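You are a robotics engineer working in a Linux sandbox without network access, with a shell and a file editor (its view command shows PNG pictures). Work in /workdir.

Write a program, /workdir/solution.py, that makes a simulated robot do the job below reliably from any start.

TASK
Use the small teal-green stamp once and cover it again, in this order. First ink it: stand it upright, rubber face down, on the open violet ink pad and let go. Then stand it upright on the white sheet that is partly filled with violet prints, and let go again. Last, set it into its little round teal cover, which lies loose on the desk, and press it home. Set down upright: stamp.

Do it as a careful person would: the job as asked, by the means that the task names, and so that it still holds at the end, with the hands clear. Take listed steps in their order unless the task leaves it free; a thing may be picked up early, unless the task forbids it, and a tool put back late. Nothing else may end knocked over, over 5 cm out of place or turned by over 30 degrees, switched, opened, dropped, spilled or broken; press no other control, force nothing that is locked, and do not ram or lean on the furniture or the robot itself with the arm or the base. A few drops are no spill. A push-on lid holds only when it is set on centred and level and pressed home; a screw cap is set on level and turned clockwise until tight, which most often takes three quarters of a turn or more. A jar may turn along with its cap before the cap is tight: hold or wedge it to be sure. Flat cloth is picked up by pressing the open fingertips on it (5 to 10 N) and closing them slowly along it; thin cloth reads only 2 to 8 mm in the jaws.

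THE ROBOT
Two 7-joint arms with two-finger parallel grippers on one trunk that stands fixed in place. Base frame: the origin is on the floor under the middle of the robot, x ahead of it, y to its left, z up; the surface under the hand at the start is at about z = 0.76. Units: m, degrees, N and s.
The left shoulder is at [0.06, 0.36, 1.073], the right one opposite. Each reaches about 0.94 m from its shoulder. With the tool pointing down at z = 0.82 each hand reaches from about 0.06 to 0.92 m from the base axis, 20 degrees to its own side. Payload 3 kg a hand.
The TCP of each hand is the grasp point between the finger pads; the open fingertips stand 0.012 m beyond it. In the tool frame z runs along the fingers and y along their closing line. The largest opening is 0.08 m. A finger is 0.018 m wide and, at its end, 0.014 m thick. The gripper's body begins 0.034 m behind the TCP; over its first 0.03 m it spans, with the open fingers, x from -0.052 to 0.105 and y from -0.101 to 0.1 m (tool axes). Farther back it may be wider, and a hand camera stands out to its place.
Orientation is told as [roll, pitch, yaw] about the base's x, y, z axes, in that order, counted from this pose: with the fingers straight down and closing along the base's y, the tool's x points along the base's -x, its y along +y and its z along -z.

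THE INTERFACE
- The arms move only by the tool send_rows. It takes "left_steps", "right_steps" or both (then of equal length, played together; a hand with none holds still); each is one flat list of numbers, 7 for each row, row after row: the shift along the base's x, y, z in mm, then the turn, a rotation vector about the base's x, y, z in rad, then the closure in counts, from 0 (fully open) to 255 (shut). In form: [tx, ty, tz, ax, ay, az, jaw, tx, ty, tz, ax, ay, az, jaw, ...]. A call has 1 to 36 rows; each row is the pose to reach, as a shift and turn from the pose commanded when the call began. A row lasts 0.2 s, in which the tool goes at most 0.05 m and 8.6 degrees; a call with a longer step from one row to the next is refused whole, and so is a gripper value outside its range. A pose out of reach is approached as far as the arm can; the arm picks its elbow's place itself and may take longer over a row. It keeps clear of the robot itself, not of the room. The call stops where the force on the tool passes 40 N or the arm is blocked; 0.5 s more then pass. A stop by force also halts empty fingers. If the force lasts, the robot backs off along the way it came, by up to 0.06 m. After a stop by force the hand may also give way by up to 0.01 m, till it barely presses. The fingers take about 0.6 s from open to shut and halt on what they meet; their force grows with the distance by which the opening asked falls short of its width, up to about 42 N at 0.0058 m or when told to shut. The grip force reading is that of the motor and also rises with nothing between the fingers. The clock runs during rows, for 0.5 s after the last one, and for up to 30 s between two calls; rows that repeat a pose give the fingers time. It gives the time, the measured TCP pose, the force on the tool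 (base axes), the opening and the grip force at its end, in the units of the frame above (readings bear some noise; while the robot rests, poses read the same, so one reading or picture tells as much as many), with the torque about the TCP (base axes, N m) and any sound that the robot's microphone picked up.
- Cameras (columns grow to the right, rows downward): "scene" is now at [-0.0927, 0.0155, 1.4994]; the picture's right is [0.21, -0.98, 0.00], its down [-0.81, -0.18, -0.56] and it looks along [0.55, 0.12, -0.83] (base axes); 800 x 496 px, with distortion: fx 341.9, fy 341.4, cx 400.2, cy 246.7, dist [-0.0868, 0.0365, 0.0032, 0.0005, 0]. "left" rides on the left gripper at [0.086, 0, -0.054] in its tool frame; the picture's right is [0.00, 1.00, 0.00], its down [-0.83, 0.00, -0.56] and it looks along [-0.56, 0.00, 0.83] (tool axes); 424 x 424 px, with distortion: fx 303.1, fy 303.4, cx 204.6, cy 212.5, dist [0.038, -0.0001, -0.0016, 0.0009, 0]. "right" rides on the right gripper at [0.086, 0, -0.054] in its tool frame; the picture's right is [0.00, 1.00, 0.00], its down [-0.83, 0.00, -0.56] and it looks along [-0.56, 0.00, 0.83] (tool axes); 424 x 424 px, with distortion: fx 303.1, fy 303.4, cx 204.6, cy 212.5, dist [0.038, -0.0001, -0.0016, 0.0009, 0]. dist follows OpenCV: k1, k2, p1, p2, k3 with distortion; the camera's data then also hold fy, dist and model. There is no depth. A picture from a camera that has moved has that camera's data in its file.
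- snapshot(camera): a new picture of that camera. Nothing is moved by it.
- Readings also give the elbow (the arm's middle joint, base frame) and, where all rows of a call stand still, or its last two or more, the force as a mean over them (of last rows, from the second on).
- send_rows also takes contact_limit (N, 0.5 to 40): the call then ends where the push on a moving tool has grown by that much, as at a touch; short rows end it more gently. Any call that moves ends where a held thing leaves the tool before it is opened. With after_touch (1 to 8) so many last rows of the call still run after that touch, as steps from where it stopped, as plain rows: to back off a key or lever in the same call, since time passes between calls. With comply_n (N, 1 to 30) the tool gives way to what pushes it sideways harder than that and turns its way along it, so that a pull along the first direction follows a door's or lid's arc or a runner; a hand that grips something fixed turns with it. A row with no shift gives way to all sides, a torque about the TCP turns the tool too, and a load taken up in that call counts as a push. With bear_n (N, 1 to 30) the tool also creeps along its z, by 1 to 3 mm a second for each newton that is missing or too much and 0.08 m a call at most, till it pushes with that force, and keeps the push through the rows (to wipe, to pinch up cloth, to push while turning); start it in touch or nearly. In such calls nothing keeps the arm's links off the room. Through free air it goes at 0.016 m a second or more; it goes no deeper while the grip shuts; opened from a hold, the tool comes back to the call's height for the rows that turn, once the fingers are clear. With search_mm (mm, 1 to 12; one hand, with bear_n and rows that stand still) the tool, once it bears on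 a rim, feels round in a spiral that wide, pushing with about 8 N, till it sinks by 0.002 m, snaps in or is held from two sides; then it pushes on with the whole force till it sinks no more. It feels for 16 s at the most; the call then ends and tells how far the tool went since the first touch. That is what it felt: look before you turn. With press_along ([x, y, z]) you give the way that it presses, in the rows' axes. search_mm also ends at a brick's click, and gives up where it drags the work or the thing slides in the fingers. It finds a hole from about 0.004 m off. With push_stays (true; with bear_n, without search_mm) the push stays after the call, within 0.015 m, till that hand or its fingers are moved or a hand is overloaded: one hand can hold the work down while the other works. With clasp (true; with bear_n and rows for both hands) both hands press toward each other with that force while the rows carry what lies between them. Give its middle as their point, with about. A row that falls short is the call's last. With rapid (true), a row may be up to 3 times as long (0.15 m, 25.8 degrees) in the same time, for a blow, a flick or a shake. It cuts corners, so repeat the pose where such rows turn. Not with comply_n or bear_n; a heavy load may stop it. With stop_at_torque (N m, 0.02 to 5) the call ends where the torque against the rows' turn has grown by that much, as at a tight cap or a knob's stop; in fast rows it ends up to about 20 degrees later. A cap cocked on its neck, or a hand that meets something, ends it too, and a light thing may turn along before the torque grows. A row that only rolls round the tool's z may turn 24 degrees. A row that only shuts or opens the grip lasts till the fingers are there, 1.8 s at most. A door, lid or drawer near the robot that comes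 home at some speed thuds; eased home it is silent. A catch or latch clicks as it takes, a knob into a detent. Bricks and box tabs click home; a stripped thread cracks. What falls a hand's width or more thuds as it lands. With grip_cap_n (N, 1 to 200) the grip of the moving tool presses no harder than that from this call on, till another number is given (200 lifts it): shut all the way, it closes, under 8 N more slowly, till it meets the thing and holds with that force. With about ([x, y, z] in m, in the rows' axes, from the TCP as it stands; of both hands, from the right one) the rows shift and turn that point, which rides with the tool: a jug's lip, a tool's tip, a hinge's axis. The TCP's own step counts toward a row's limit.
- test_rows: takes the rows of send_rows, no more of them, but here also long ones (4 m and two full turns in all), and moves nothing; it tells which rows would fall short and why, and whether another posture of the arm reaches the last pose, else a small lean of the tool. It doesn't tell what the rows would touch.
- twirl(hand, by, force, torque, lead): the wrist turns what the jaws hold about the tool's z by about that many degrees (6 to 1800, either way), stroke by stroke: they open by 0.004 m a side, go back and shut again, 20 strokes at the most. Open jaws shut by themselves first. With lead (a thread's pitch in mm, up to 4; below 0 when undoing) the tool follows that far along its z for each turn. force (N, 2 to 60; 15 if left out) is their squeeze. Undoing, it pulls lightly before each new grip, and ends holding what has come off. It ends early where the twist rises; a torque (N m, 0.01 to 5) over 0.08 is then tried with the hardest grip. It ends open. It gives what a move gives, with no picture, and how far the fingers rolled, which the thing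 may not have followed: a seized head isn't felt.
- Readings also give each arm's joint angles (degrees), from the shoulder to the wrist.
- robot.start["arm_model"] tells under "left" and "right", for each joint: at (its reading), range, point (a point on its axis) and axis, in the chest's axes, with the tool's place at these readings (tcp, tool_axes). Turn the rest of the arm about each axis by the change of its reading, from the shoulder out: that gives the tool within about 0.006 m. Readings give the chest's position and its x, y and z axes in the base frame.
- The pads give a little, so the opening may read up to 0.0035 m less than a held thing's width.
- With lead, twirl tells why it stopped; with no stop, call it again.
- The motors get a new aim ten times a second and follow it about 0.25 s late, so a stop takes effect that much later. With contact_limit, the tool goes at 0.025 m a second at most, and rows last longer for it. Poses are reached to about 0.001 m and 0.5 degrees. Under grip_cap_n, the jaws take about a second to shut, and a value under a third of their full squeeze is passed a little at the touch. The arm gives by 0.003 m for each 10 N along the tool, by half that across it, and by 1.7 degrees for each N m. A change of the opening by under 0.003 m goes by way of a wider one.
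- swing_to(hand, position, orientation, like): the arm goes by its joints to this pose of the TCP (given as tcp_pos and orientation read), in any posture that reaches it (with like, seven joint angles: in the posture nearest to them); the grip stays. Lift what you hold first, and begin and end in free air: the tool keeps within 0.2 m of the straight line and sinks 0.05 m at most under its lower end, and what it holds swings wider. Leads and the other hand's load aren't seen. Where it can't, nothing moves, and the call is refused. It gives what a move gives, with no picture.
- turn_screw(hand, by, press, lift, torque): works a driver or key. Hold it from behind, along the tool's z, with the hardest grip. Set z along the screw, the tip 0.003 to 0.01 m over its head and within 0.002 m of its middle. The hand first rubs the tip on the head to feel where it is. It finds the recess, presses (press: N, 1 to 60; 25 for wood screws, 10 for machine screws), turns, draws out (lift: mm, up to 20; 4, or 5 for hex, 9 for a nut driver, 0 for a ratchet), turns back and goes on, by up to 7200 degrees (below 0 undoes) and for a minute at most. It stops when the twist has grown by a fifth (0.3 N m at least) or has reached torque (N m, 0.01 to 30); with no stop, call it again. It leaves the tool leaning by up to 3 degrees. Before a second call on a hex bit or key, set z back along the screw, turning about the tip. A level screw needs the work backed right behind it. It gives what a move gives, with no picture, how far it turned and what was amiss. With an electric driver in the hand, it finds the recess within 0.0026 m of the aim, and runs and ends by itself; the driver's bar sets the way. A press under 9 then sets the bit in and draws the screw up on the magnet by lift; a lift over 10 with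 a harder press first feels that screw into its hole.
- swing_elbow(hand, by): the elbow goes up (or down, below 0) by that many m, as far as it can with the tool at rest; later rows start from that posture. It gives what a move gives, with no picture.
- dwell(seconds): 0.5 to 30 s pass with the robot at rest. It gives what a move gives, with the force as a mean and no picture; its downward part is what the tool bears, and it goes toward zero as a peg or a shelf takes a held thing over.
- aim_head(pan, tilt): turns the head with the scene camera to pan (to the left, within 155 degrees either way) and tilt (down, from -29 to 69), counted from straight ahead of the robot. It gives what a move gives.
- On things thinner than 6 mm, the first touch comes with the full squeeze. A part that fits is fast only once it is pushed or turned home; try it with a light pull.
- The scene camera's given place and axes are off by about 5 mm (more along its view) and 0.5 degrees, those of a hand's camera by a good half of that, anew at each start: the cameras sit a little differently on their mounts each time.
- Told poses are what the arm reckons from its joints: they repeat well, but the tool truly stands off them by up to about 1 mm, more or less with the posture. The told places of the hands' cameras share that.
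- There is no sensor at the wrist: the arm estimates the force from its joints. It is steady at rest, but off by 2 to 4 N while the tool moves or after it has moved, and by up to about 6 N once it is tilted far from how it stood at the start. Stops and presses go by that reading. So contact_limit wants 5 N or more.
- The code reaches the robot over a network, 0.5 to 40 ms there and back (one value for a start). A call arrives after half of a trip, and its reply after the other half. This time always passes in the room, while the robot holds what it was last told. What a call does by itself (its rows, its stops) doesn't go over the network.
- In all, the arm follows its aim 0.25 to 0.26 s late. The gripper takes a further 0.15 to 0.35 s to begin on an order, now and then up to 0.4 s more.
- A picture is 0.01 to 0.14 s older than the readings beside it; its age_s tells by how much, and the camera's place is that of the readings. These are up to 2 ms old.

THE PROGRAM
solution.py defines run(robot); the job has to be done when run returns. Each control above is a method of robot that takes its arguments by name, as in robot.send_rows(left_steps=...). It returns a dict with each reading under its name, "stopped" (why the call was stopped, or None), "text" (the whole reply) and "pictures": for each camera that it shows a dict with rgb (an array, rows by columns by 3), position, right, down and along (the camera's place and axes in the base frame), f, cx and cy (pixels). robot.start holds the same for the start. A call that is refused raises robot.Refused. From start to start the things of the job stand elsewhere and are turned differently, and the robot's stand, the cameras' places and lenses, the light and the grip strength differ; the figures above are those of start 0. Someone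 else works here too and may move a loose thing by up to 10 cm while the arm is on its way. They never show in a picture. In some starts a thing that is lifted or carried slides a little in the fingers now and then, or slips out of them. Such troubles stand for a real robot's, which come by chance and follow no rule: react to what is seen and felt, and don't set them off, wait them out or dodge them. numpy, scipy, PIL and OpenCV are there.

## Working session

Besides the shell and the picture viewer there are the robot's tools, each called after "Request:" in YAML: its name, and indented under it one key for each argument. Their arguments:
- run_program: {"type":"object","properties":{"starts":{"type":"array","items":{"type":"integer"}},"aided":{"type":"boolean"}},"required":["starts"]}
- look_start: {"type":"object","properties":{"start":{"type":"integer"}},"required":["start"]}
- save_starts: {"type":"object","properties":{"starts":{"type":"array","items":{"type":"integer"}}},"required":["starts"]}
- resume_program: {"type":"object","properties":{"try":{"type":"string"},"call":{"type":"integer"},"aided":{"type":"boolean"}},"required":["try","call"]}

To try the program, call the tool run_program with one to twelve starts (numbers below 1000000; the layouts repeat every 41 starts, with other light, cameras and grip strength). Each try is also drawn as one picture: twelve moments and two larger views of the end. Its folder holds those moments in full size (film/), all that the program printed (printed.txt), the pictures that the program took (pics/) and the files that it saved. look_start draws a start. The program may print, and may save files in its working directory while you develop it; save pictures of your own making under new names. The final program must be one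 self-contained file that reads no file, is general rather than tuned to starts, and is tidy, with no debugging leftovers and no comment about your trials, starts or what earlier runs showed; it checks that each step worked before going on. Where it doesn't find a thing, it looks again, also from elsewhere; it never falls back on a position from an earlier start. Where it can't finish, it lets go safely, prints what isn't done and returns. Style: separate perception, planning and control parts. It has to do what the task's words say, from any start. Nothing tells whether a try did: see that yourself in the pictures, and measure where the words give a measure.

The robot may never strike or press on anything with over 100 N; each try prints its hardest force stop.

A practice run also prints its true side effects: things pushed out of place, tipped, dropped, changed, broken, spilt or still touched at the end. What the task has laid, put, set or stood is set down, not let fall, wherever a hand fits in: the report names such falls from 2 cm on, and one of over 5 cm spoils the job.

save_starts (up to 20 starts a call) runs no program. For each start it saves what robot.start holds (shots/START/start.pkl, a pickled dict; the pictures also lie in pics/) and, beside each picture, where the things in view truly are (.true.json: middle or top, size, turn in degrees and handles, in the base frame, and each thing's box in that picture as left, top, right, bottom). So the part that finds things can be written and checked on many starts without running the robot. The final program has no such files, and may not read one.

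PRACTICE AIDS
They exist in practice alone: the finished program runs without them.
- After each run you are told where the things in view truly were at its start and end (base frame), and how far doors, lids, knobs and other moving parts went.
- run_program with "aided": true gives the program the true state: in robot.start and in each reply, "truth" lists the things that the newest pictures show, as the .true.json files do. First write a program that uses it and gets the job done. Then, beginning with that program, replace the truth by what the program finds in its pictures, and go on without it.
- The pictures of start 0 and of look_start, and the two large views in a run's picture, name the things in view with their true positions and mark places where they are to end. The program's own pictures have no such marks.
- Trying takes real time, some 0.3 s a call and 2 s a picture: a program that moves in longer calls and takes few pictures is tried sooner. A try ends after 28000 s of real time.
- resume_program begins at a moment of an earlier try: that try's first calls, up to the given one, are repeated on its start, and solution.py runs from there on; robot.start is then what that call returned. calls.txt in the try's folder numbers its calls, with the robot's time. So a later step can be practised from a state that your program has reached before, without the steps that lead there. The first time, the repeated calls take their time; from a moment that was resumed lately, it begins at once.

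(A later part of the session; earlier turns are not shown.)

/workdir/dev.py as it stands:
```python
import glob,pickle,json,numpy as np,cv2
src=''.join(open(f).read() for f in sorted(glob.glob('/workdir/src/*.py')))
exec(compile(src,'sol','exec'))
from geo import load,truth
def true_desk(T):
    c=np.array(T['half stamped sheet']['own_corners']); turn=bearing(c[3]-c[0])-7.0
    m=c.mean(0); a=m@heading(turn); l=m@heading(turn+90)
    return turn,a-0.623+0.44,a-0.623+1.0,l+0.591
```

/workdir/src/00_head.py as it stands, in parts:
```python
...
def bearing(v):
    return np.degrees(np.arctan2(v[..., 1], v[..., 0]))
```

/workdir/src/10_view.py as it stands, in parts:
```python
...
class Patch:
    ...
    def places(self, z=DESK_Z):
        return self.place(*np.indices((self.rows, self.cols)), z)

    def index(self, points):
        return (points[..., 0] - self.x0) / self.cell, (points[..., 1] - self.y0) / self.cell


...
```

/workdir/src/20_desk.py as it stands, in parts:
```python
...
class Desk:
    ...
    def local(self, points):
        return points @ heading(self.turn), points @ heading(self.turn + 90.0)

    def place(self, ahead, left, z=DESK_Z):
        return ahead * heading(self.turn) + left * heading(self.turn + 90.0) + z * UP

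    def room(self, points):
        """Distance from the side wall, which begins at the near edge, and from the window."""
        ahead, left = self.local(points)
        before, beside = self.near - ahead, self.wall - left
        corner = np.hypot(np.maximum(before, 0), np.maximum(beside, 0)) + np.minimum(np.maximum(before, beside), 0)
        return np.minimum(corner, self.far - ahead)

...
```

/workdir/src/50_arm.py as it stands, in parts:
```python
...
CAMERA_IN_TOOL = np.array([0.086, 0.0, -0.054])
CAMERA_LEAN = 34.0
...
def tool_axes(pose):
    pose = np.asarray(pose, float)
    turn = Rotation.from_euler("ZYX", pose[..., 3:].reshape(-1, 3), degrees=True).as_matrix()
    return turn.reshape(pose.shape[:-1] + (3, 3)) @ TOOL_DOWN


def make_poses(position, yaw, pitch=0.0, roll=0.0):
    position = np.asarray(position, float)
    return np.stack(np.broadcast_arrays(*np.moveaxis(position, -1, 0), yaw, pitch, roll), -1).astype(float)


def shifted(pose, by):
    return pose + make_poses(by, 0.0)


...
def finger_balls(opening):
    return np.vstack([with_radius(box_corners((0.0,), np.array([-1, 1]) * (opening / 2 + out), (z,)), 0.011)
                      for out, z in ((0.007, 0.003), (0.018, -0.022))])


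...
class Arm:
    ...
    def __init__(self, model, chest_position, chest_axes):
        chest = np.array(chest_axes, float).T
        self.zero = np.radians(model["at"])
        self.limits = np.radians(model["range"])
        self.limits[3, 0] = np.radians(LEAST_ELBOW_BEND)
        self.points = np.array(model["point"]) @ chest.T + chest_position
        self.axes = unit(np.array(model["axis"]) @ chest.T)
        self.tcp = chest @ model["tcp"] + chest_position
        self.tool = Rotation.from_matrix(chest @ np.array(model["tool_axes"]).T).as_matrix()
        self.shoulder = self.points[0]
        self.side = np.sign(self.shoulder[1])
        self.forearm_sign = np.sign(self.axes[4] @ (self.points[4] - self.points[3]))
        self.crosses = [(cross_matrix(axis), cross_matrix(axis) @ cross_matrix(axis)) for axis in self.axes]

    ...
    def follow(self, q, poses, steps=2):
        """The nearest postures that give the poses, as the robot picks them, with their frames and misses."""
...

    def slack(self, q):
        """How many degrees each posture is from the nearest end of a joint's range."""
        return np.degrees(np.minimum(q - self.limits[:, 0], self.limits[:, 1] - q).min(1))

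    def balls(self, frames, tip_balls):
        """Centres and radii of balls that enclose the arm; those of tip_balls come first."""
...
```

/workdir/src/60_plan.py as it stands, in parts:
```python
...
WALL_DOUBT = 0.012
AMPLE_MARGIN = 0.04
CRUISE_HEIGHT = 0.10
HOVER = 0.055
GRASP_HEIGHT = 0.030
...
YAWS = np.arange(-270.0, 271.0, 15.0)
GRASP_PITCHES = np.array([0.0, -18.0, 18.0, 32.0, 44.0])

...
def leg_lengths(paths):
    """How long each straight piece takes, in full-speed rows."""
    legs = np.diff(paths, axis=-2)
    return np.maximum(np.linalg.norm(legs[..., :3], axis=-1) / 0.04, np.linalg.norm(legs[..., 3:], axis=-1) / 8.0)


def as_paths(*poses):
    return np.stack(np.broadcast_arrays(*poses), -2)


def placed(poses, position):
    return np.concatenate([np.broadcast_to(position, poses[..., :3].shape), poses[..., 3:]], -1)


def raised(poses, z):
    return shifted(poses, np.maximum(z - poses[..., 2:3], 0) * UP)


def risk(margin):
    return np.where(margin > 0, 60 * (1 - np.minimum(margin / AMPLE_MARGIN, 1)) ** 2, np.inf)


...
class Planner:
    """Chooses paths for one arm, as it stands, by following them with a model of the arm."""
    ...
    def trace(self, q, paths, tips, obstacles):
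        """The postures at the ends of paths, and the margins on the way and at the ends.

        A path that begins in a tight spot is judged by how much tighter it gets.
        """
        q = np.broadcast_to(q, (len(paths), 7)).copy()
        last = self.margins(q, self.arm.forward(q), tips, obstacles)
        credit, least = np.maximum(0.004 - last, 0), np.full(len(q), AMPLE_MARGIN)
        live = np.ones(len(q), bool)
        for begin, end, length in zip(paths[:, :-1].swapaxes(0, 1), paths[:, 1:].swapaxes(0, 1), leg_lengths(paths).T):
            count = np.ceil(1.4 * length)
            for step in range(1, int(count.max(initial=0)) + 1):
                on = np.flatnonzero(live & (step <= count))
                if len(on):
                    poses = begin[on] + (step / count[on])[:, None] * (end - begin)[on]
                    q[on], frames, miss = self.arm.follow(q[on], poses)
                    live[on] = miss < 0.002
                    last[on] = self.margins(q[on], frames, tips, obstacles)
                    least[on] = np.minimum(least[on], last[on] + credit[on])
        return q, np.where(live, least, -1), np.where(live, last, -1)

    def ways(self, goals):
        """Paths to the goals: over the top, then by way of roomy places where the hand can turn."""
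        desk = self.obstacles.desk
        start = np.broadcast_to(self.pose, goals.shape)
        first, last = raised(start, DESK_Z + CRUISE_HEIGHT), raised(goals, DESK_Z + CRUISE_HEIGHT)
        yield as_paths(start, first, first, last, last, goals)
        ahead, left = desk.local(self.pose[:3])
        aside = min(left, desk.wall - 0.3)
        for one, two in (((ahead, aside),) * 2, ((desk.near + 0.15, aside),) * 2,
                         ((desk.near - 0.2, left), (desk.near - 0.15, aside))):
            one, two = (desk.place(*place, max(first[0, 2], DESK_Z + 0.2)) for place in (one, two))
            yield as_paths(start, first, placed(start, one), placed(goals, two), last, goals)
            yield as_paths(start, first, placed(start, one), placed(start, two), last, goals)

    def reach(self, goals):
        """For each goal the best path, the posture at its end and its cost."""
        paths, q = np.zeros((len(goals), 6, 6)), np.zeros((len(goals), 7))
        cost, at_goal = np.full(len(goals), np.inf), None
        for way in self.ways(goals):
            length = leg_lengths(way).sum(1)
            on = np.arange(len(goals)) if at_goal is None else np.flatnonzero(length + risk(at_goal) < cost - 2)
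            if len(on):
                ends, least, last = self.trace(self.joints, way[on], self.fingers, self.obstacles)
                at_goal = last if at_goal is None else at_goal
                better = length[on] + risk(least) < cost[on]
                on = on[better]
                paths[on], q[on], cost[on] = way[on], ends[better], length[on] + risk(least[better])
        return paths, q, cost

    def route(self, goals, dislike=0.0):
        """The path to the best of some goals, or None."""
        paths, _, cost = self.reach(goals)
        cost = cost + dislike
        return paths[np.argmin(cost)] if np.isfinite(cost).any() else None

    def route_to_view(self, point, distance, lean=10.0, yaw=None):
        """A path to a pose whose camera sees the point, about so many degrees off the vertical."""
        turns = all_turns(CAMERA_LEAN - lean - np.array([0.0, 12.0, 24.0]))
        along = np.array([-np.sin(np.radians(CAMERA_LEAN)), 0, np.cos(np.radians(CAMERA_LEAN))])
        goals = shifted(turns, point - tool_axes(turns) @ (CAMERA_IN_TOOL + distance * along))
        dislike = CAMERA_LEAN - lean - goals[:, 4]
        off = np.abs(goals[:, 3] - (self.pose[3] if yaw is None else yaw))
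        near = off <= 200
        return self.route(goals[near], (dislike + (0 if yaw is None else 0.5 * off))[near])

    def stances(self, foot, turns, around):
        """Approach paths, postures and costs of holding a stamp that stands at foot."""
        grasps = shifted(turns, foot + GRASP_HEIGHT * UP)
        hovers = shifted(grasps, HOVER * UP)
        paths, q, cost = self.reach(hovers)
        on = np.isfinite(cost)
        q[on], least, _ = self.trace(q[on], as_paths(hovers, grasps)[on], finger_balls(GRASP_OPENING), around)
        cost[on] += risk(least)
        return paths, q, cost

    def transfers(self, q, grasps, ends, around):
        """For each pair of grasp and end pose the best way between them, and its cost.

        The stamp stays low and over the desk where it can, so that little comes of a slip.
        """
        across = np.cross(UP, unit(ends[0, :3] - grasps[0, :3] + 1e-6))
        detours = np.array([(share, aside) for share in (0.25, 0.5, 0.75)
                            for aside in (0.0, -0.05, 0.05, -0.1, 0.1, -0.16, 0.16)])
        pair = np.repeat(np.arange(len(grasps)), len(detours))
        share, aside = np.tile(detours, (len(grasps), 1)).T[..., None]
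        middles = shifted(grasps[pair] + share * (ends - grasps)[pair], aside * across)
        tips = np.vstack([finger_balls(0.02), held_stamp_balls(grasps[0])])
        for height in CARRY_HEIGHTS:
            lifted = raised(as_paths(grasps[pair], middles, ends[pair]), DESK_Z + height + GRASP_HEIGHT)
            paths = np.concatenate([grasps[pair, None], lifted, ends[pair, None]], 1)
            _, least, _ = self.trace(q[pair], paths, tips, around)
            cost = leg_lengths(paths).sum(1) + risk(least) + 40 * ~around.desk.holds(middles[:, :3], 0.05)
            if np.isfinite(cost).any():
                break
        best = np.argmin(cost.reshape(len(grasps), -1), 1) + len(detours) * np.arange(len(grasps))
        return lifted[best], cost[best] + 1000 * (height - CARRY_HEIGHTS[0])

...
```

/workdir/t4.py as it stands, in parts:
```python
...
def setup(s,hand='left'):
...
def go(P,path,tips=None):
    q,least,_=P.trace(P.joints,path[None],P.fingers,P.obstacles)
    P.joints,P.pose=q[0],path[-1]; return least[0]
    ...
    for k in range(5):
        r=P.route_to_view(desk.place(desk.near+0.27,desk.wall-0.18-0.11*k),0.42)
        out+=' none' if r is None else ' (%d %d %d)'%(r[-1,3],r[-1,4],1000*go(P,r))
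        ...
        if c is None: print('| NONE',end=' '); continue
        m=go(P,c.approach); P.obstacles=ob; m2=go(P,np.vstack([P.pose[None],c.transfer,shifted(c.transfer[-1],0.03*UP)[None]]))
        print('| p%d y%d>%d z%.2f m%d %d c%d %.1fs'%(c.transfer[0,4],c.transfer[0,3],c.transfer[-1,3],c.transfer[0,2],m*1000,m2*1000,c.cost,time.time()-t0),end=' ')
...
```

```bash
cd /workdir && python3 - <<'E'
s=open('src/60_plan.py').read()
i=s.index('    def ways(self'); j=s.index('    def route(self')
s=s[:i]+'''    def ways(self, goals):
        """Paths to the goals: straight over the top, then with the turn made early, late or at roomy places."""
        desk = self.obstacles.desk
        start = np.broadcast_to(self.pose, goals.shape)
        first, last = raised(start, DESK_Z + CRUISE_HEIGHT), raised(goals, DESK_Z + CRUISE_HEIGHT)
        ahead, left = desk.local(self.pose[:3])
        aside = min(left, desk.wall - 0.3)
        beside, inner, behind, outer = (desk.place(*place, max(first[0, 2], DESK_Z + 0.2)) for place in (
            (ahead, aside), (desk.near + 0.1, aside), (desk.near - 0.15, left), (desk.near - 0.12, aside)))
        middles = [(first, last), (placed(goals, first[:, :3]), last), (first, placed(start, last[:, :3])),
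                   (placed(start, beside), placed(goals, beside)), (placed(start, inner), placed(goals, inner)),
                   (placed(goals, inner), last), (placed(start, inner), last),
                   (placed(start, behind), placed(start, outer))]
        return np.array([as_paths(start, first, *middle, last, goals) for middle in middles])

    def reach(self, goals):
        """For each goal the best path, the posture at its end and its cost."""
        ways = self.ways(goals)
        length = leg_lengths(ways).sum(-1)
        q, cost = np.zeros(length.shape + (7,)), np.full(length.shape, np.inf)
        q[0], least, last = self.trace(self.joints, ways[0], self.fingers, self.obstacles)
        cost[0] = length[0] + risk(least)
        hopeful = length + np.where(last == UNREACHED, 0, risk(last)) < cost[0] - 2
        hopeful[0] = False
        hopeful &= self.arm.may_reach(goals)
        q[hopeful], least, _ = self.trace(self.joints, ways[hopeful], self.fingers, self.obstacles)
        cost[hopeful] = length[hopeful] + risk(least)
        best = np.argmin(cost, 0), np.arange(len(goals))
        return ways[best], q[best], cost[best]

'''+s[j:]
i=s.index('    def route_to_view'); j=s.index('    def stances')
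s=s[:i]+'''    def route_to_view(self, point, distance, lean=10.0, turn=0.0):
        """A path to a pose whose camera sees the point from that distance, or None.

        It looks about lean degrees off the vertical, and turn degrees off the way from the shoulder.
        """
        yaw = bearing(point - self.arm.shoulder) + turn
        leans, offs = (a.ravel() for a in np.meshgrid(lean + np.arange(0, 37, 12), np.arange(-105, 106, 15)))
        turns = make_poses(np.zeros(3), yaw + offs, CAMERA_LEAN - leans)
        along = np.array([-np.sin(np.radians(CAMERA_LEAN)), 0, np.cos(np.radians(CAMERA_LEAN))])
        goals = shifted(turns, point - tool_axes(turns) @ (CAMERA_IN_TOOL + distance * along))
        return self.route(goals, 0.6 * (leans - lean) + 0.3 * np.abs(offs))

'''+s[j:]
s=s.replace("return q, np.where(live, least, -1), np.where(live, last, -1)","return q, np.where(live, least, UNREACHED), np.where(live, last, UNREACHED)")
s=s.replace("AMPLE_MARGIN = 0.04\n","AMPLE_MARGIN = 0.04\nUNREACHED = -9.0\n")
s=s.replace("GRASP_PITCHES = np.array([0.0, -18.0, 18.0, 32.0, 44.0])","GRASP_PITCHES = (0.0, 18.0, -18.0, -25.0, 32.0, 44.0)")
s=s.replace('''        detours = np.array([(share, aside) for share in (0.25, 0.5, 0.75)
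                            for aside in (0.0, -0.05, 0.05, -0.1, 0.1, -0.16, 0.16)])''','''        detours = np.array([(share, turned, aside) for share in (0.3, 0.7) for turned in (share, 0.0, 1.0)
                            for aside in (0.0, -0.05, 0.05, -0.1, 0.1, -0.16, 0.16)])''')
s=s.replace('''        share, aside = np.tile(detours, (len(grasps), 1)).T[..., None]
        middles = shifted(grasps[pair] + share * (ends - grasps)[pair], aside * across)''','''        share, turned, aside = np.tile(detours, (len(grasps), 1)).T[..., None]
        first, change = grasps[pair], (ends - grasps)[pair]
        middles = placed(first + turned * change, (first + share * change)[:, :3] + aside * across)''')
s=s.replace("min(16,","min(12,")
open('src/60_plan.py','w').write(s)
s=open('src/50_arm.py').read()
s=s.replace('''    def slack(self, q):''','''    def may_reach(self, poses):
        """False for poses that are plainly too far away."""
        flange = poses[:, :3] - self.flange_depth * tool_axes(poses)[:, :, 2]
        return np.linalg.norm(flange - self.shoulder, axis=1) < self.span

    def slack(self, q):''')
s=s.replace('''        self.crosses =''','''        self.flange_depth = (self.tcp - self.points[5]) @ self.tool[:, 2]
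        flange = self.tcp - self.flange_depth * self.tool[:, 2]
        self.span = np.linalg.norm(np.diff([*self.points[[1, 3, 5]], flange], axis=0), axis=1).sum()
        self.crosses =''')
open('src/50_arm.py','w').write(s)
s=open('t4.py').read()
s=s.replace("desk.near+0.27","desk.near+0.25").replace("m2=go(P,np.vstack([P.pose[None],c.transfer,shifted(c.transfer[-1],0.03*UP)[None]]))","P.fingers=finger_balls(0.02); m2=go(P,np.vstack([P.pose[None],c.transfer,shifted(c.transfer[-1],0.03*UP)[None]])); P.fingers=finger_balls(0.05)")
open('t4.py','w').write(s)
E
python3 -c "
from t4 import *
d,T,desk,ob,arm,q,pose=setup(0);print(arm.points,arm.span,arm.flange_depth)"
time python3 t4.py $(seq 0 40)
```

```text
[[ 0.06   0.36   1.073]
 [ 0.06   0.36   1.073]
 [-0.093  0.383  1.348]
 [-0.025  0.36   1.388]
 [ 0.338  0.259  1.278]
 [ 0.338  0.259  1.278]
 [ 0.423  0.237  1.171]] 0.8073422558788149 0.20706190924098358
0  (-12 24 39) (-21 24 40) (-29 12 40) (-36 12 40) (-42 0 40) 0.3s | p0 y30>30 z0.82 m40 40 c18 0.5s | p0 y30>30 z0.82 m40 40 c10 0.5s | p0 y30>30 z0.82 m40 40 c7 0.4s 
1  (3 24 30) (-20 12 40) (-27 12 40) (-34 0 40) (-40 0 40) 0.3s | p0 y-60>-60 z0.82 m40 40 c14 0.4s | p-18 y-60>-60 z0.82 m40 40 c17 0.8s | p-18 y-60>-15 z0.82 m40 40 c18 0.7s 
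2  (-3 24 30) (-13 24 40) (-22 24 40) (-30 12 40) (-37 12 40) 0.4s | p0 y-45>-45 z0.82 m40 40 c16 0.4s | p0 y-45>-45 z0.82 m40 40 c7 0.4s | p0 y-45>45 z0.82 m40 40 c14 0.5s 
3  (52 24 29) (38 24 40) (24 24 40) (13 24 40) (4 24 40) 0.5s | p0 y120>105 z0.82 m38 38 c24 0.5s | p0 y105>75 z0.82 m40 40 c8 0.5s | p0 y75>45 z0.82 m40 40 c9 0.5s 
4  (-7 12 40) (-15 12 40) (-23 12 40) (-29 0 40) (-35 0 40) 0.3s | p0 y-60>-60 z0.82 m40 40 c15 0.4s | p-18 y-60>-60 z0.82 m40 40 c21 0.9s | p32 y-180>-195 z0.82 m39 40 c45 0.7s 
5  (-3 12 36) (-11 12 40) (-19 12 40) (-26 0 40) (-33 0 40) 0.3s | p0 y-15>-15 z0.82 m40 40 c13 0.4s | p0 y-15>15 z0.82 m40 40 c7 0.4s | p-25 y15>30 z0.82 m40 40 c41 1.6s 
6  (-8 24 40) (-17 24 40) (-26 12 40) (-33 12 40) (-40 0 40) 0.3s | p0 y-60>-60 z0.82 m40 40 c10 0.4s | p0 y-60>-60 z0.82 m40 40 c6 0.4s | p0 y-60>-60 z0.82 m40 40 c12 0.4s 
7  (-8 24 40) (-17 24 40) (-26 12 40) (-33 12 40) (-40 0 40) 0.3s | p0 y60>60 z0.82 m38 38 c17 0.4s | p0 y60>60 z0.82 m40 40 c10 0.4s | p0 y60>75 z0.82 m40 40 c7 0.3s 
8  (-8 24 31) (-17 24 40) (-26 12 40) (-33 12 40) (-40 0 40) 0.3s | p0 y-45>-45 z0.82 m40 40 c17 0.4s | p0 y-45>-45 z0.82 m40 40 c6 0.4s | p0 y-45>75 z0.82 m40 37 c18 0.5s 
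9  (-7 12 40) (-15 12 40) (-22 12 40) (-29 0 40) (-35 0 40) 0.2s | p0 y-15>-15 z0.82 m40 40 c13 0.4s | p-18 y-15>-15 z0.82 m40 40 c18 0.9s | p-25 y-15>15 z0.82 m40 40 c37 1.2s 
10  (-12 24 36) (-21 24 40) (-29 12 40) (-36 12 40) (-42 0 40) 0.3s | p0 y45>45 z0.82 m39 38 c15 0.4s | p0 y45>15 z0.82 m40 40 c10 0.5s | p-18 y15>0 z0.82 m40 32 c26 1.2s 
11  (-11 12 40) (-20 12 40) (-27 12 40) (-34 0 40) (-40 0 40) 0.2s | p-18 y90>45 z0.82 m15 15 c105 1.8s | p-18 y45>15 z0.82 m40 40 c16 0.9s | p-18 y15>0 z0.82 m40 40 c21 0.6s 
12  (-8 24 30) (-17 24 40) (-26 12 40) (-33 12 40) (-40 0 40) 0.3s | p0 y-45>-45 z0.82 m40 40 c15 0.4s | p0 y-45>-45 z0.82 m40 40 c10 0.4s | p0 y-45>-45 z0.82 m40 40 c11 0.4s 
13  (-8 24 40) (-17 24 40) (-26 12 40) (-33 12 40) (-40 0 40) 0.3s | p0 y-45>-45 z0.82 m40 40 c18 0.4s | p0 y-45>-45 z0.82 m40 40 c6 0.4s | p-18 y-45>-15 z0.82 m40 40 c22 0.9s 
14  (-7 24 40) (-16 12 40) (-24 12 40) (-31 12 40) (-37 0 40) 0.2s | p0 y-60>-60 z0.82 m40 40 c16 0.4s | p0 y-60>-60 z0.82 m40 40 c9 0.4s | p-18 y-60>-30 z0.82 m40 40 c24 0.8s 
15  (-3 24 40) (-12 12 40) (-20 12 40) (-28 12 40) (-35 0 40) 0.3s | p0 y-45>-45 z0.82 m40 40 c19 0.4s | p0 y-45>-45 z0.82 m40 40 c10 0.4s | p0 y-45>-45 z0.82 m40 40 c6 0.4s 
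16  (-8 24 30) (-17 24 40) (-26 12 40) (-33 12 40) (-40 0 40) 0.3s | p0 y0>0 z0.82 m40 40 c17 0.4s | p0 y0>0 z0.82 m40 40 c12 0.4s | p-25 y0>-30 z0.82 m40 32 c35 1.4s 
17  none (12 -12 5) (-26 12 40) (-33 12 40) (-40 0 40) 0.5s | p0 y75>75 z0.82 m40 40 c20 0.4s | p0 y75>75 z0.82 m40 40 c10 0.5s | p0 y75>75 z0.82 m40 40 c10 0.5s 
18  (-8 24 29) (-17 24 40) (-26 12 40) (-33 12 40) (-40 0 40) 0.3s | p0 y75>75 z0.82 m40 38 c23 0.4s | p0 y75>60 z0.82 m40 40 c10 0.4s | p-18 y45>15 z0.82 m40 40 c21 0.8s 
19  (-3 24 40) (-12 12 40) (-20 12 40) (-28 12 40) (-35 0 40) 0.3s | p0 y-45>-45 z0.82 m40 40 c13 0.4s | p0 y-45>-45 z0.82 m40 40 c11 0.4s | p-18 y-45>-45 z0.82 m40 40 c23 0.8s 
20  (-8 24 40) (-17 24 40) (-26 12 40) (-33 12 40) (-40 0 40) 0.3s | p0 y-60>-60 z0.82 m40 40 c11 0.4s | p0 y-60>-60 z0.82 m40 40 c7 0.3s | p0 y-60>-60 z0.82 m40 40 c10 0.4s 
21  (-7 24 40) (-16 12 40) (-24 12 40) (-31 12 40) (-37 0 40) 0.3s | p0 y75>75 z0.82 m40 40 c17 0.4s | p0 y75>45 z0.82 m40 40 c11 0.5s | p0 y45>45 z0.82 m40 40 c12 0.4s 
22  (-8 24 40) (-17 24 40) (-26 12 40) (-33 12 40) (-40 0 40) 0.2s | p0 y-45>-45 z0.82 m40 40 c12 0.4s | p0 y-45>-30 z0.82 m40 40 c11 0.4s | p0 y-30>15 z0.82 m40 40 c7 0.3s 
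23  (-3 24 40) (-12 12 40) (-20 12 40) (-28 12 40) (-35 0 40) 0.3s | p0 y-60>-60 z0.82 m40 40 c15 0.4s | p0 y-60>-60 z0.82 m40 40 c6 0.4s | p-18 y-60>-45 z0.82 m40 39 c21 0.8s 
24  (-11 12 32) (-20 12 40) (-27 12 40) (-34 0 40) (-40 0 40) 0.2s | p0 y-60>-60 z0.82 m40 40 c14 0.4s | p-18 y-60>-60 z0.82 m40 40 c21 0.9s | p-18 y-60>-45 z0.82 m40 39 c19 0.6s 
25  (-8 24 32) (-17 24 40) (-26 12 40) (-33 12 40) (-40 0 40) 0.3s | p0 y90>75 z0.82 m38 35 c25 0.4s | p0 y75>60 z0.82 m40 40 c9 0.4s | p0 y60>60 z0.82 m40 40 c12 0.4s 
26  (-7 24 40) (-16 12 40) (-24 12 40) (-31 12 40) (-37 0 40) 0.2s | p0 y-15>-15 z0.82 m40 40 c13 0.4s | p0 y-15>-15 z0.82 m40 40 c6 0.4s | NONE 
27  (-3 24 30) (-12 12 40) (-20 12 40) (-28 12 40) (-35 0 40) 0.3s | p-18 y75>30 z0.82 m35 35 c32 1.1s | p0 y30>30 z0.82 m40 40 c10 0.4s | p0 y30>15 z0.82 m40 40 c10 0.4s 
28  (-7 12 40) (-15 12 40) (-23 12 40) (-29 0 40) (-35 0 40) 0.2s | p0 y-45>-45 z0.82 m40 40 c14 0.4s | p-18 y-45>-45 z0.82 m40 40 c18 0.9s | p44 y-150>-165 z0.82 m40 40 c67 0.9s 
29  (-7 24 33) (-16 12 40) (-24 12 40) (-31 12 40) (-37 0 40) 0.2s | p0 y-15>-15 z0.82 m40 40 c12 0.4s | p0 y-15>-15 z0.82 m40 40 c7 0.4s | p0 y-15>-15 z0.82 m40 40 c8 0.4s 
30  (-7 24 40) (-16 12 40) (-24 12 40) (-31 12 40) (-37 0 40) 0.2s | p0 y-45>-45 z0.82 m40 40 c15 0.4s | p0 y-45>-45 z0.82 m40 40 c12 0.4s | p0 y-45>-45 z0.82 m40 40 c8 0.4s 
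31  (-11 12 40) (-20 12 40) (-27 12 40) (-34 0 40) (-40 0 40) 0.2s | p0 y-45>-45 z0.82 m40 40 c12 0.3s | p-18 y-45>-45 z0.82 m40 40 c19 0.9s | p-18 y-45>-45 z0.82 m40 40 c22 0.5s 
32  (-7 12 35) (-15 12 40) (-23 12 40) (-29 0 40) (-35 0 40) 0.2s | p0 y60>60 z0.82 m36 36 c20 0.4s | p-18 y60>15 z0.82 m40 40 c21 1.0s | p-18 y15>15 z0.82 m40 40 c19 0.7s 
33  (-11 12 40) (-20 12 40) (-27 12 40) (-34 0 40) (-40 0 40) 0.2s | p-18 y15>15 z0.82 m40 40 c23 0.7s | p-18 y15>15 z0.82 m40 40 c18 1.0s | p-18 y15>-30 z0.82 m40 40 c18 0.5s 
34  (-7 24 35) (-16 12 40) (-24 12 40) (-31 12 40) (-37 0 40) 0.2s | p0 y-45>-45 z0.82 m40 40 c12 0.4s | p0 y-45>-30 z0.82 m40 40 c11 0.4s | p32 y-150>-195 z0.82 m40 36 c47 1.0s 
35  (-7 12 34) (-15 12 40) (-23 12 40) (-29 0 40) (-35 0 40) 0.2s | p0 y90>75 z0.82 m35 35 c25 0.4s | p-18 y60>15 z0.82 m40 40 c20 1.0s | p-18 y15>15 z0.82 m40 40 c21 0.8s 
36  (-7 12 29) (-15 12 40) (-23 12 40) (-29 0 40) (-35 0 40) 0.2s | p0 y45>45 z0.82 m37 37 c19 0.4s | p-18 y45>15 z0.82 m40 40 c17 1.1s | p-18 y15>15 z0.82 m40 40 c19 0.7s 
37  (-7 24 36) (-16 12 40) (-24 12 40) (-31 12 40) (-37 0 40) 0.2s | p0 y-45>-45 z0.82 m40 40 c20 0.4s | p0 y-45>-45 z0.82 m40 40 c11 0.4s | p0 y-45>-45 z0.82 m40 40 c11 0.5s 
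38  (-3 24 29) (-12 12 40) (-20 12 40) (-28 12 40) (-35 0 40) 0.3s | p0 y-15>-15 z0.82 m40 40 c12 0.4s | p0 y-15>-15 z0.82 m40 40 c6 0.4s | p0 y-15>-15 z0.82 m40 40 c9 0.4s 
39  (-7 24 40) (-16 12 40) (-24 12 40) (-31 12 40) (-37 0 40) 0.2s | p0 y-60>-60 z0.82 m40 40 c13 0.4s | p0 y-60>-60 z0.82 m40 40 c8 0.4s | p0 y-60>-60 z0.82 m40 40 c11 0.4s 
40  (-8 24 38) (-17 24 40) (-26 12 40) (-33 12 40) (-40 0 40) 0.3s | p0 y-60>-60 z0.82 m40 40 c11 0.4s | p0 y-60>-60 z0.82 m40 40 c6 0.3s | p0 y-60>-60 z0.82 m40 40 c11 0.4s 
real	1m19.496s
user	1m19.264s
sys	0m0.148s
```

```bash
cd /workdir && cat > t5.py <<'E'
from t4 import *
for s in (17,59):
  d,T,desk,ob,arm,q,pose=setup(s)
  print(desk,np.degrees(q),pose)
  P=Planner(arm,q,pose,0.08,ob)
  g=np.array([[0.6,0.25,1.1,0,24,0]])
  W=P.ways(g)[:,0]
  print(P.trace(q,W,P.fingers,ob)[1:])
  qq=q[None]
  for a,b in zip(W[-1][:-1],W[-1][1:]):
    n=int(np.ceil(leg_lengths(np.array([a,b]))[0]))
    for t in range(1,n+1):
        p=(a+(b-a)*t/n)[None]; qq,fr,miss=arm.follow(qq,p)
        c,r=arm.balls(fr,P.fingers); m=desk.room(c[0])-r
        print(p[0],np.degrees(qq[0]).round(0),miss.round(4),m.min().round(3),m.argmin(),len(m))
E
python3 t5.py
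```

```text
Desk(turn=np.float64(-0.04237485122434581), near=np.float64(0.4406042952397918), far=np.float64(1.0006042952397918), wall=np.float64(0.450211167138574)) [-58.1 -14.5   1.4 149.2   0.5  45.2 -57. ] [0.29  0.711 0.981 0.1   0.    0.   ]
(array([-0.101, -0.137, -0.087, -9.   , -0.042, -0.068, -0.042, -9.   ]), array([ 0.044,  0.047,  0.039, -9.   ,  0.031,  0.042,  0.032, -9.   ]))
[0.291 0.711 0.981 0.1   0.    0.   ] [-58. -14.   1. 149.   1.  45. -57.] [0.] 0.077 53 61
[0.293 0.674 0.981 0.1   0.    0.   ] [-56. -20.   3. 154.   2.  46. -54.] [0.] 0.08 53 61
[0.295 0.636 0.981 0.1   0.    0.   ] [-55. -25.   5. 159.   3.  46. -52.] [0.] 0.083 53 61
[0.297 0.599 0.981 0.1   0.    0.   ] [-52. -31.   7. 163.   5.  48. -49.] [0.] 0.087 53 61
[0.299 0.561 0.981 0.1   0.    0.   ] [-49. -37.  10. 167.   8.  49. -46.] [0.] 0.089 36 61
[0.301 0.524 0.981 0.1   0.    0.   ] [-45. -42.  13. 170.  11.  52. -42.] [0.] 0.087 36 61
[0.303 0.487 0.981 0.1   0.    0.   ] [-40. -47.  15. 173.  14.  55. -38.] [0.] 0.085 36 61
[0.305 0.449 0.981 0.1   0.    0.   ] [-35. -52.  19. 174.  18.  57. -33.] [0.004] 0.081 37 61
[0.307 0.412 0.981 0.1   0.    0.   ] [-30. -56.  22. 174.  21.  60. -28.] [0.016] 0.077 39 61
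[0.309 0.374 0.981 0.1   0.    0.   ] [-25. -58.  26. 174.  25.  62. -22.] [0.017] 0.086 43 61
[0.311 0.337 0.981 0.1   0.    0.   ] [-20. -58.  31. 174.  29.  63. -17.] [0.009] 0.094 43 61
[0.313 0.3   0.981 0.1   0.    0.   ] [-16. -57.  35. 173.  33.  63. -11.] [0.] 0.111 43 61
[0.315 0.262 0.981 0.1   0.    0.   ] [-13. -56.  39. 171.  36.  63.  -6.] [0.] 0.133 32 61
[0.317 0.225 0.981 0.1   0.    0.   ] [-11. -53.  44. 168.  39.  62.  -2.] [0.] 0.159 32 61
[0.319 0.187 0.981 0.1   0.    0.   ] [-10. -50.  48. 165.  41.  61.   3.] [0.] 0.188 32 61
[0.321 0.15  0.981 0.1   0.    0.   ] [-11. -47.  53. 161.  42.  60.   7.] [0.] 0.22 32 61
[0.356 0.162 0.996 0.088 3.    0.   ] [-18. -41.  51. 155.  37.  62.   4.] [0.] 0.193 32 61
[0.391 0.175 1.011 0.075 6.    0.   ] [-25. -35.  51. 149.  31.  65.   3.] [0.] 0.171 32 61
[0.425 0.187 1.026 0.062 9.    0.   ] [-31. -28.  52. 141.  26.  68.   3.] [0.] 0.156 32 61
[ 0.46  0.2   1.04  0.05 12.    0.  ] [-37. -20.  54. 134.  20.  72.   5.] [0.] 0.144 32 61
[ 0.495  0.212  1.055  0.038 15.     0.   ] [-42. -11.  57. 125.  13.  76.   8.] [0.] 0.131 32 61
[ 0.53   0.225  1.07   0.025 18.     0.   ] [-45.   1.  60. 115.   4.  81.  14.] [0.] 0.119 32 61
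[ 0.565  0.237  1.085  0.012 21.     0.   ] [-44.  14.  61. 104.  -6.  89.  20.] [0.] 0.083 57 61
[ 0.6   0.25  1.1   0.   24.    0.  ] [-38.  25.  58.  92. -12.  98.  23.] [0.] 0.031 57 61
Desk(turn=np.float64(-0.04237485122434581), near=np.float64(0.4406042952397918), far=np.float64(1.0006042952397918), wall=np.float64(0.450211167138574)) [-53.5 -17.7   0.7 147.1   0.3  50.6 -53. ] [0.313 0.695 1.012 0.    0.    0.   ]
(array([-0.103, -0.142, -0.09 ,  0.005, -0.047, -0.073, -0.047,  0.002]), array([0.048, 0.051, 0.044, 0.032, 0.035, 0.045, 0.036, 0.018]))
[0.291 0.695 1.012 0.    0.    0.   ] [-55. -20.  -1. 149.  -0.  51. -55.] [0.] 0.081 53 61
[0.293 0.656 1.012 0.    0.    0.   ] [-53. -26.   1. 154.   1.  52. -52.] [0.] 0.084 53 61
[0.295 0.617 1.012 0.    0.    0.   ] [-51. -32.   4. 159.   2.  53. -49.] [0.] 0.088 53 61
[0.297 0.578 1.012 0.    0.    0.   ] [-48. -38.   6. 163.   5.  55. -46.] [0.] 0.091 35 61
[0.3   0.539 1.012 0.    0.    0.   ] [-45. -43.   9. 166.   7.  57. -43.] [0.] 0.088 36 61
[0.302 0.5   1.012 0.    0.    0.   ] [-41. -49.  12. 169.  10.  60. -38.] [0.] 0.086 36 61
[0.304 0.461 1.012 0.    0.    0.   ] [-37. -54.  15. 171.  14.  63. -34.] [0.] 0.084 37 61
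[0.306 0.422 1.012 0.    0.    0.   ] [-32. -58.  19. 172.  18.  65. -29.] [0.] 0.083 39 61
[0.308 0.383 1.012 0.    0.    0.   ] [-27. -60.  23. 172.  22.  68. -23.] [0.] 0.093 43 61
[0.31  0.344 1.012 0.    0.    0.   ] [-22. -62.  28. 172.  26.  69. -18.] [0.] 0.095 43 61
[0.312 0.306 1.012 0.    0.    0.   ] [-18. -61.  32. 170.  30.  70. -12.] [0.] 0.108 43 61
[0.314 0.267 1.012 0.    0.    0.   ] [-15. -60.  37. 168.  33.  70.  -7.] [0.] 0.13 32 61
[0.316 0.228 1.012 0.    0.    0.   ] [-13. -58.  41. 165.  36.  69.  -3.] [0.] 0.156 32 61
[0.319 0.189 1.012 0.    0.    0.   ] [-12. -55.  46. 162.  39.  68.   2.] [0.] 0.187 32 61
[0.321 0.15  1.012 0.    0.    0.   ] [-12. -52.  50. 158.  41.  67.   6.] [0.] 0.22 32 61
[0.356 0.162 1.023 0.    3.    0.   ] [-19. -45.  50. 153.  37.  68.   3.] [0.] 0.193 32 61
[0.391 0.175 1.034 0.    6.    0.   ] [-26. -38.  50. 146.  32.  70.   2.] [0.] 0.171 32 61
[0.425 0.187 1.045 0.    9.    0.   ] [-32. -30.  52. 140.  27.  72.   2.] [0.] 0.156 32 61
[ 0.46   0.2    1.056  0.    12.     0.   ] [-38. -22.  54. 132.  21.  75.   4.] [0.] 0.144 32 61
[ 0.495  0.212  1.067  0.    15.     0.   ] [-44. -12.  58. 124.  14.  78.   7.] [0.] 0.131 32 61
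[ 0.53   0.225  1.078  0.    18.     0.   ] [-48.   1.  62. 115.   4.  83.  13.] [0.] 0.119 32 61
[ 0.565  0.237  1.089  0.    21.     0.   ] [-46.  15.  64. 104.  -7.  90.  20.] [0.] 0.08 57 61
[ 0.6   0.25  1.1   0.   24.    0.  ] [-39.  26.  60.  91. -13.  98.  24.] [0.] 0.027 57 61
```

View /workdir/shots/17/pics/000_scene.png

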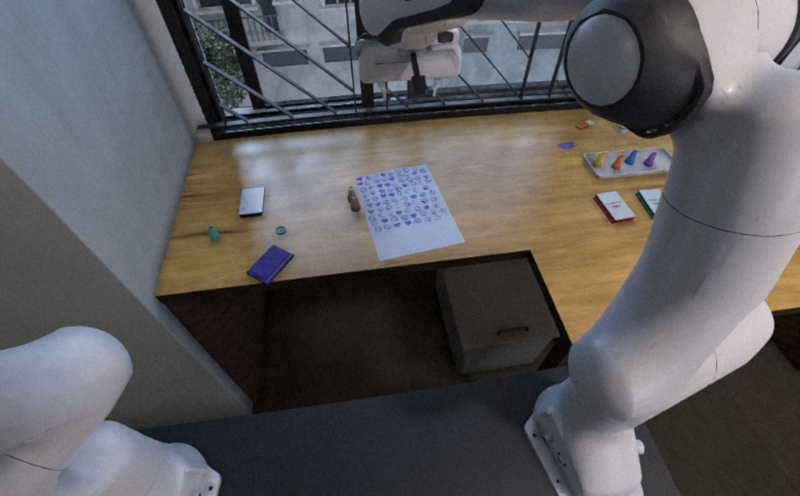

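```bash
cd /workdir && cat > t5.py <<'E'
from t4 import *
for s in (11,27,35,21):
  d,T,desk,ob,arm,q,pose=setup(s)
  st=np.array([*T['teal smile stamp']['centre'][:2],0.76])
  P=Planner(arm,q,pose,0.08,ob)
  print(s,'wall gap',desk.room(st).round(3),'wall',round(desk.wall,3),st)
  for pitch in (0,-18,-25):
   for yaw in (60,75,90,105):
    g=make_poses(st+0.03*UP,yaw,pitch)
    W=P.ways(shifted(g,0.055*UP)[None])[:,0]
    qq,least,last=P.trace(q,W,P.fingers,ob); i=np.argmax(least)
    q2,fr,miss=arm.follow(qq[i:i+1],g[None],6)
    c,r=arm.balls(fr,finger_balls(0.05)); m=desk.room(c[0])-r
    n=4+len(HAND_BALLS)
    print('  ',pitch,yaw,'way',i,least[i].round(3),np.degrees(q2[0]).round(0),'hand',m[:n].min().round(3),m[:n].argmin(),'fore',m[n:].round(3))
E
python3 t5.py
```

```text
11 wall gap 0.065 wall 0.4 [0.612 0.335 0.76 ]
   0 60 way 6 -0.023 [  4.  29.  -1. 126.   2.  25.  61.] hand -0.011 43 fore [0.006 0.048 0.098 0.11  0.076 0.036 0.038 0.059 0.176 0.14 ]
   0 75 way 6 -0.006 [  5.  29.  -2. 126.   3.  25.  76.] hand 0.006 43 fore [0.007 0.049 0.099 0.112 0.078 0.038 0.04  0.061 0.178 0.14 ]
   0 90 way 6 -0.005 [  6.  29.  -3. 126.   4.  25.  90.] hand 0.012 35 fore [0.008 0.05  0.1   0.113 0.08  0.04  0.042 0.063 0.179 0.14 ]
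   0 105 way 6 -0.006 [  7.  29.  -4. 126.   5.  25. 104.] hand 0.006 42 fore [0.009 0.051 0.101 0.115 0.082 0.042 0.044 0.065 0.181 0.14 ]
   -18 60 way 6 -0.008 [ 14.  29. -11. 128. -36.  19.  98.] hand 0.004 12 fore [0.011 0.041 0.083 0.108 0.091 0.057 0.057 0.077 0.193 0.144]
   -18 75 way 6 0.012 [ 14.  30. -10. 126. -31.  25. 109.] hand 0.024 39 fore [0.023 0.055 0.096 0.117 0.096 0.06  0.059 0.079 0.194 0.141]
   -18 90 way 6 0.005 [ 14.  30.  -9. 123. -26.  32. 119.] hand 0.028 39 fore [0.032 0.066 0.109 0.125 0.101 0.063 0.06  0.079 0.193 0.137]
   -18 105 way 2 -0.054 [ 32.  34. -25. 121.  -4.  35. 118.] hand 0.024 35 fore [0.052 0.091 0.138 0.16  0.137 0.101 0.101 0.123 0.229 0.151]
   -25 60 way 6 -0.004 [ 17.  30. -13. 127. -52.  21. 114.] hand 0.008 12 fore [0.018 0.038 0.073 0.102 0.09  0.061 0.062 0.083 0.198 0.144]
   -25 75 way 6 0.006 [ 17.  30. -12. 125. -42.  29. 119.] hand 0.03 12 fore [0.036 0.061 0.096 0.119 0.102 0.07  0.068 0.088 0.201 0.141]
   -25 90 way 2 -0.054 [ 38.  35. -30. 123. -14.  32. 114.] hand 0.035 35 fore [0.063 0.098 0.14  0.165 0.15  0.12  0.122 0.145 0.248 0.163]
   -25 105 way 0 -9.0 [ 22.  34. -15. 117. -22.  42. 119.] hand 0.033 35 fore [0.059 0.093 0.135 0.15  0.125 0.086 0.081 0.1   0.208 0.135]
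27 wall gap 0.088 wall 0.5 [0.58  0.412 0.76 ]
   0 60 way 6 0.0 [ -5.  26.  -0. 132.   0.  22.  54.] hand 0.012 43 fore [0.04  0.082 0.132 0.148 0.12  0.084 0.084 0.102 0.217 0.171]
   0 75 way 6 0.017 [ -4.  26.  -1. 132.   2.  22.  68.] hand 0.029 43 fore [0.041 0.083 0.133 0.149 0.122 0.086 0.086 0.104 0.219 0.171]
   0 90 way 6 0.023 [ -3.  26.  -2. 132.   3.  22.  82.] hand 0.035 35 fore [0.043 0.084 0.134 0.151 0.123 0.087 0.088 0.106 0.22  0.171]
   0 105 way 6 0.017 [ -2.  26.  -3. 132.   4.  22.  97.] hand 0.029 42 fore [0.044 0.085 0.135 0.152 0.125 0.089 0.09  0.107 0.222 0.172]
   -18 60 way 3 0.015 [-33.  29.  25. 131. -70.  27. 113.] hand 0.027 12 fore [0.02  0.046 0.087 0.109 0.089 0.054 0.053 0.074 0.182 0.177]
   -18 75 way 6 0.035 [  6.  26. -11. 132. -39.  20. 108.] hand 0.047 39 fore [0.047 0.082 0.127 0.155 0.138 0.103 0.102 0.12  0.234 0.176]
   -18 90 way 6 0.016 [  5.  27.  -9. 130. -33.  26. 117.] hand 0.051 35 fore [0.057 0.092 0.137 0.162 0.142 0.106 0.103 0.121 0.235 0.173]
   -18 105 way 2 -0.031 [ 24.  30. -26. 129. -10.  29. 115.] hand 0.047 35 fore [0.08  0.119 0.167 0.194 0.176 0.144 0.144 0.166 0.273 0.191]
   -25 60 way 6 0.02 [  9.  27. -15. 133. -64.  15. 117.] hand 0.032 12 fore [0.039 0.063 0.102 0.135 0.126 0.1   0.102 0.122 0.236 0.178]
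   -25 75 way 6 0.01 [ 10.  27. -13. 131. -52.  23. 119.] hand 0.052 12 fore [0.058 0.085 0.124 0.154 0.141 0.111 0.11  0.129 0.242 0.178]
   -25 90 way 2 -0.031 [ 32.  32. -32. 131. -21.  25. 113.] hand 0.058 35 fore [0.088 0.123 0.167 0.2   0.19  0.162 0.166 0.189 0.293 0.207]
   -25 105 way 0 -9.0 [ -2.  29.   1. 125. -40.  40. 119.] hand 0.056 39 fore [0.075 0.107 0.147 0.163 0.139 0.099 0.093 0.108 0.221 0.159]
35 wall gap 0.101 wall 0.45 [0.654 0.349 0.76 ]
   0 60 way 6 0.013 [  3.  34.  -2. 117.   2.  30.  60.] hand 0.025 43 fore [0.045 0.087 0.137 0.15  0.12  0.083 0.086 0.109 0.225 0.177]
   0 75 way 6 0.03 [  5.  34.  -3. 117.   4.  30.  73.] hand 0.042 43 fore [0.046 0.088 0.138 0.152 0.123 0.086 0.089 0.112 0.228 0.177]
   0 90 way 6 0.035 [  6.  34.  -5. 116.   6.  30.  87.] hand 0.048 35 fore [0.048 0.09  0.14  0.155 0.125 0.089 0.092 0.115 0.231 0.178]
   0 105 way 6 0.03 [  8.  34.  -6. 116.   7.  30. 101.] hand 0.042 42 fore [0.05  0.092 0.142 0.157 0.128 0.092 0.096 0.118 0.234 0.179]
   -18 60 way 6 0.028 [ 15.  34. -13. 121. -27.  21.  89.] hand 0.04 12 fore [0.057 0.092 0.137 0.164 0.147 0.114 0.115 0.137 0.252 0.188]
   -18 75 way 6 0.04 [ 16.  34. -13. 118. -24.  27. 101.] hand 0.06 39 fore [0.068 0.104 0.148 0.171 0.152 0.118 0.118 0.14  0.253 0.186]
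   -18 90 way 6 0.025 [ 16.  35. -12. 115. -19.  34. 112.] hand 0.064 35 fore [0.077 0.113 0.158 0.178 0.156 0.12  0.12  0.141 0.253 0.183]
   -18 105 way 2 -0.018 [ 30.  40. -27. 112.   0.  39. 113.] hand 0.06 35 fore [0.095 0.135 0.183 0.206 0.187 0.155 0.158 0.183 0.287 0.203]
   -25 60 way 6 0.033 [ 20.  34. -18. 121. -40.  20. 103.] hand 0.045 12 fore [0.063 0.091 0.131 0.161 0.151 0.123 0.127 0.15  0.262 0.193]
   -25 75 way 6 0.031 [ 19.  35. -15. 117. -34.  29. 112.] hand 0.067 39 fore [0.08  0.109 0.149 0.174 0.159 0.129 0.13  0.152 0.263 0.189]
   -25 90 way 6 0.001 [ 20.  37. -15. 113. -27.  38. 119.] hand 0.071 39 fore [0.093 0.125 0.166 0.186 0.167 0.134 0.133 0.154 0.263 0.186]
   -25 105 way 2 -0.018 [ 35.  43. -31. 109.  -3.  43. 117.] hand 0.067 35 fore [0.114 0.151 0.196 0.222 0.205 0.175 0.179 0.205 0.302 0.213]
21 wall gap 0.123 wall 0.45 [0.617 0.327 0.76 ]
   0 60 way 7 0.035 [ -6.  30.   9. 124. -10.  26.  70.] hand 0.047 43 fore [0.05  0.091 0.14  0.148 0.11  0.062 0.053 0.069 0.183 0.139]
   0 75 way 7 0.04 [ -7.  30.  10. 124. -11.  26.  86.] hand 0.064 43 fore [0.049 0.09  0.139 0.147 0.108 0.06  0.052 0.067 0.182 0.139]
   0 90 way 7 0.039 [ -8.  30.  10. 124. -12.  26. 102.] hand 0.07 35 fore [0.048 0.089 0.139 0.145 0.107 0.059 0.05  0.066 0.18  0.139]
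   0 105 way 6 0.027 [  6.  30.  -2. 124.   2.  26. 107.] hand 0.064 42 fore [0.063 0.105 0.155 0.167 0.132 0.087 0.079 0.094 0.206 0.144]
   -18 60 way 7 0.04 [ -8.  30.  11. 125. -54.  27. 110.] hand 0.062 12 fore [0.057 0.081 0.115 0.127 0.101 0.061 0.053 0.067 0.181 0.139]
   -18 75 way 6 0.027 [ 12.  30.  -7. 124. -33.  27. 111.] hand 0.082 39 fore [0.078 0.11  0.15  0.166 0.142 0.103 0.096 0.111 0.219 0.148]
   -18 90 way 2 0.003 [ 32.  34. -25. 122.  -9.  30. 108.] hand 0.086 35 fore [0.105 0.142 0.188 0.21  0.188 0.152 0.149 0.168 0.267 0.176]
   -18 105 way 2 -0.002 [ 32.  35. -25. 119.  -4.  36. 118.] hand 0.082 35 fore [0.11  0.149 0.196 0.217 0.193 0.154 0.151 0.17  0.267 0.174]
   -25 60 way 6 0.027 [ 14.  30. -10. 126. -53.  23. 115.] hand 0.066 12 fore [0.075 0.094 0.125 0.148 0.133 0.102 0.099 0.115 0.224 0.151]
   -25 75 way 2 0.003 [ 39.  35. -31. 125. -19.  24. 105.] hand 0.089 39 fore [0.109 0.141 0.181 0.21  0.197 0.168 0.17  0.191 0.288 0.193]
   -25 90 way 2 0.003 [ 38.  36. -30. 121. -14.  33. 114.] hand 0.093 35 fore [0.121 0.155 0.198 0.222 0.205 0.173 0.172 0.193 0.286 0.19 ]
   -25 105 way 0 -9.0 [ 11.  34.  -3. 115. -30.  46. 119.] hand 0.091 39 fore [0.11  0.142 0.182 0.19  0.159 0.114 0.102 0.113 0.216 0.135]
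```

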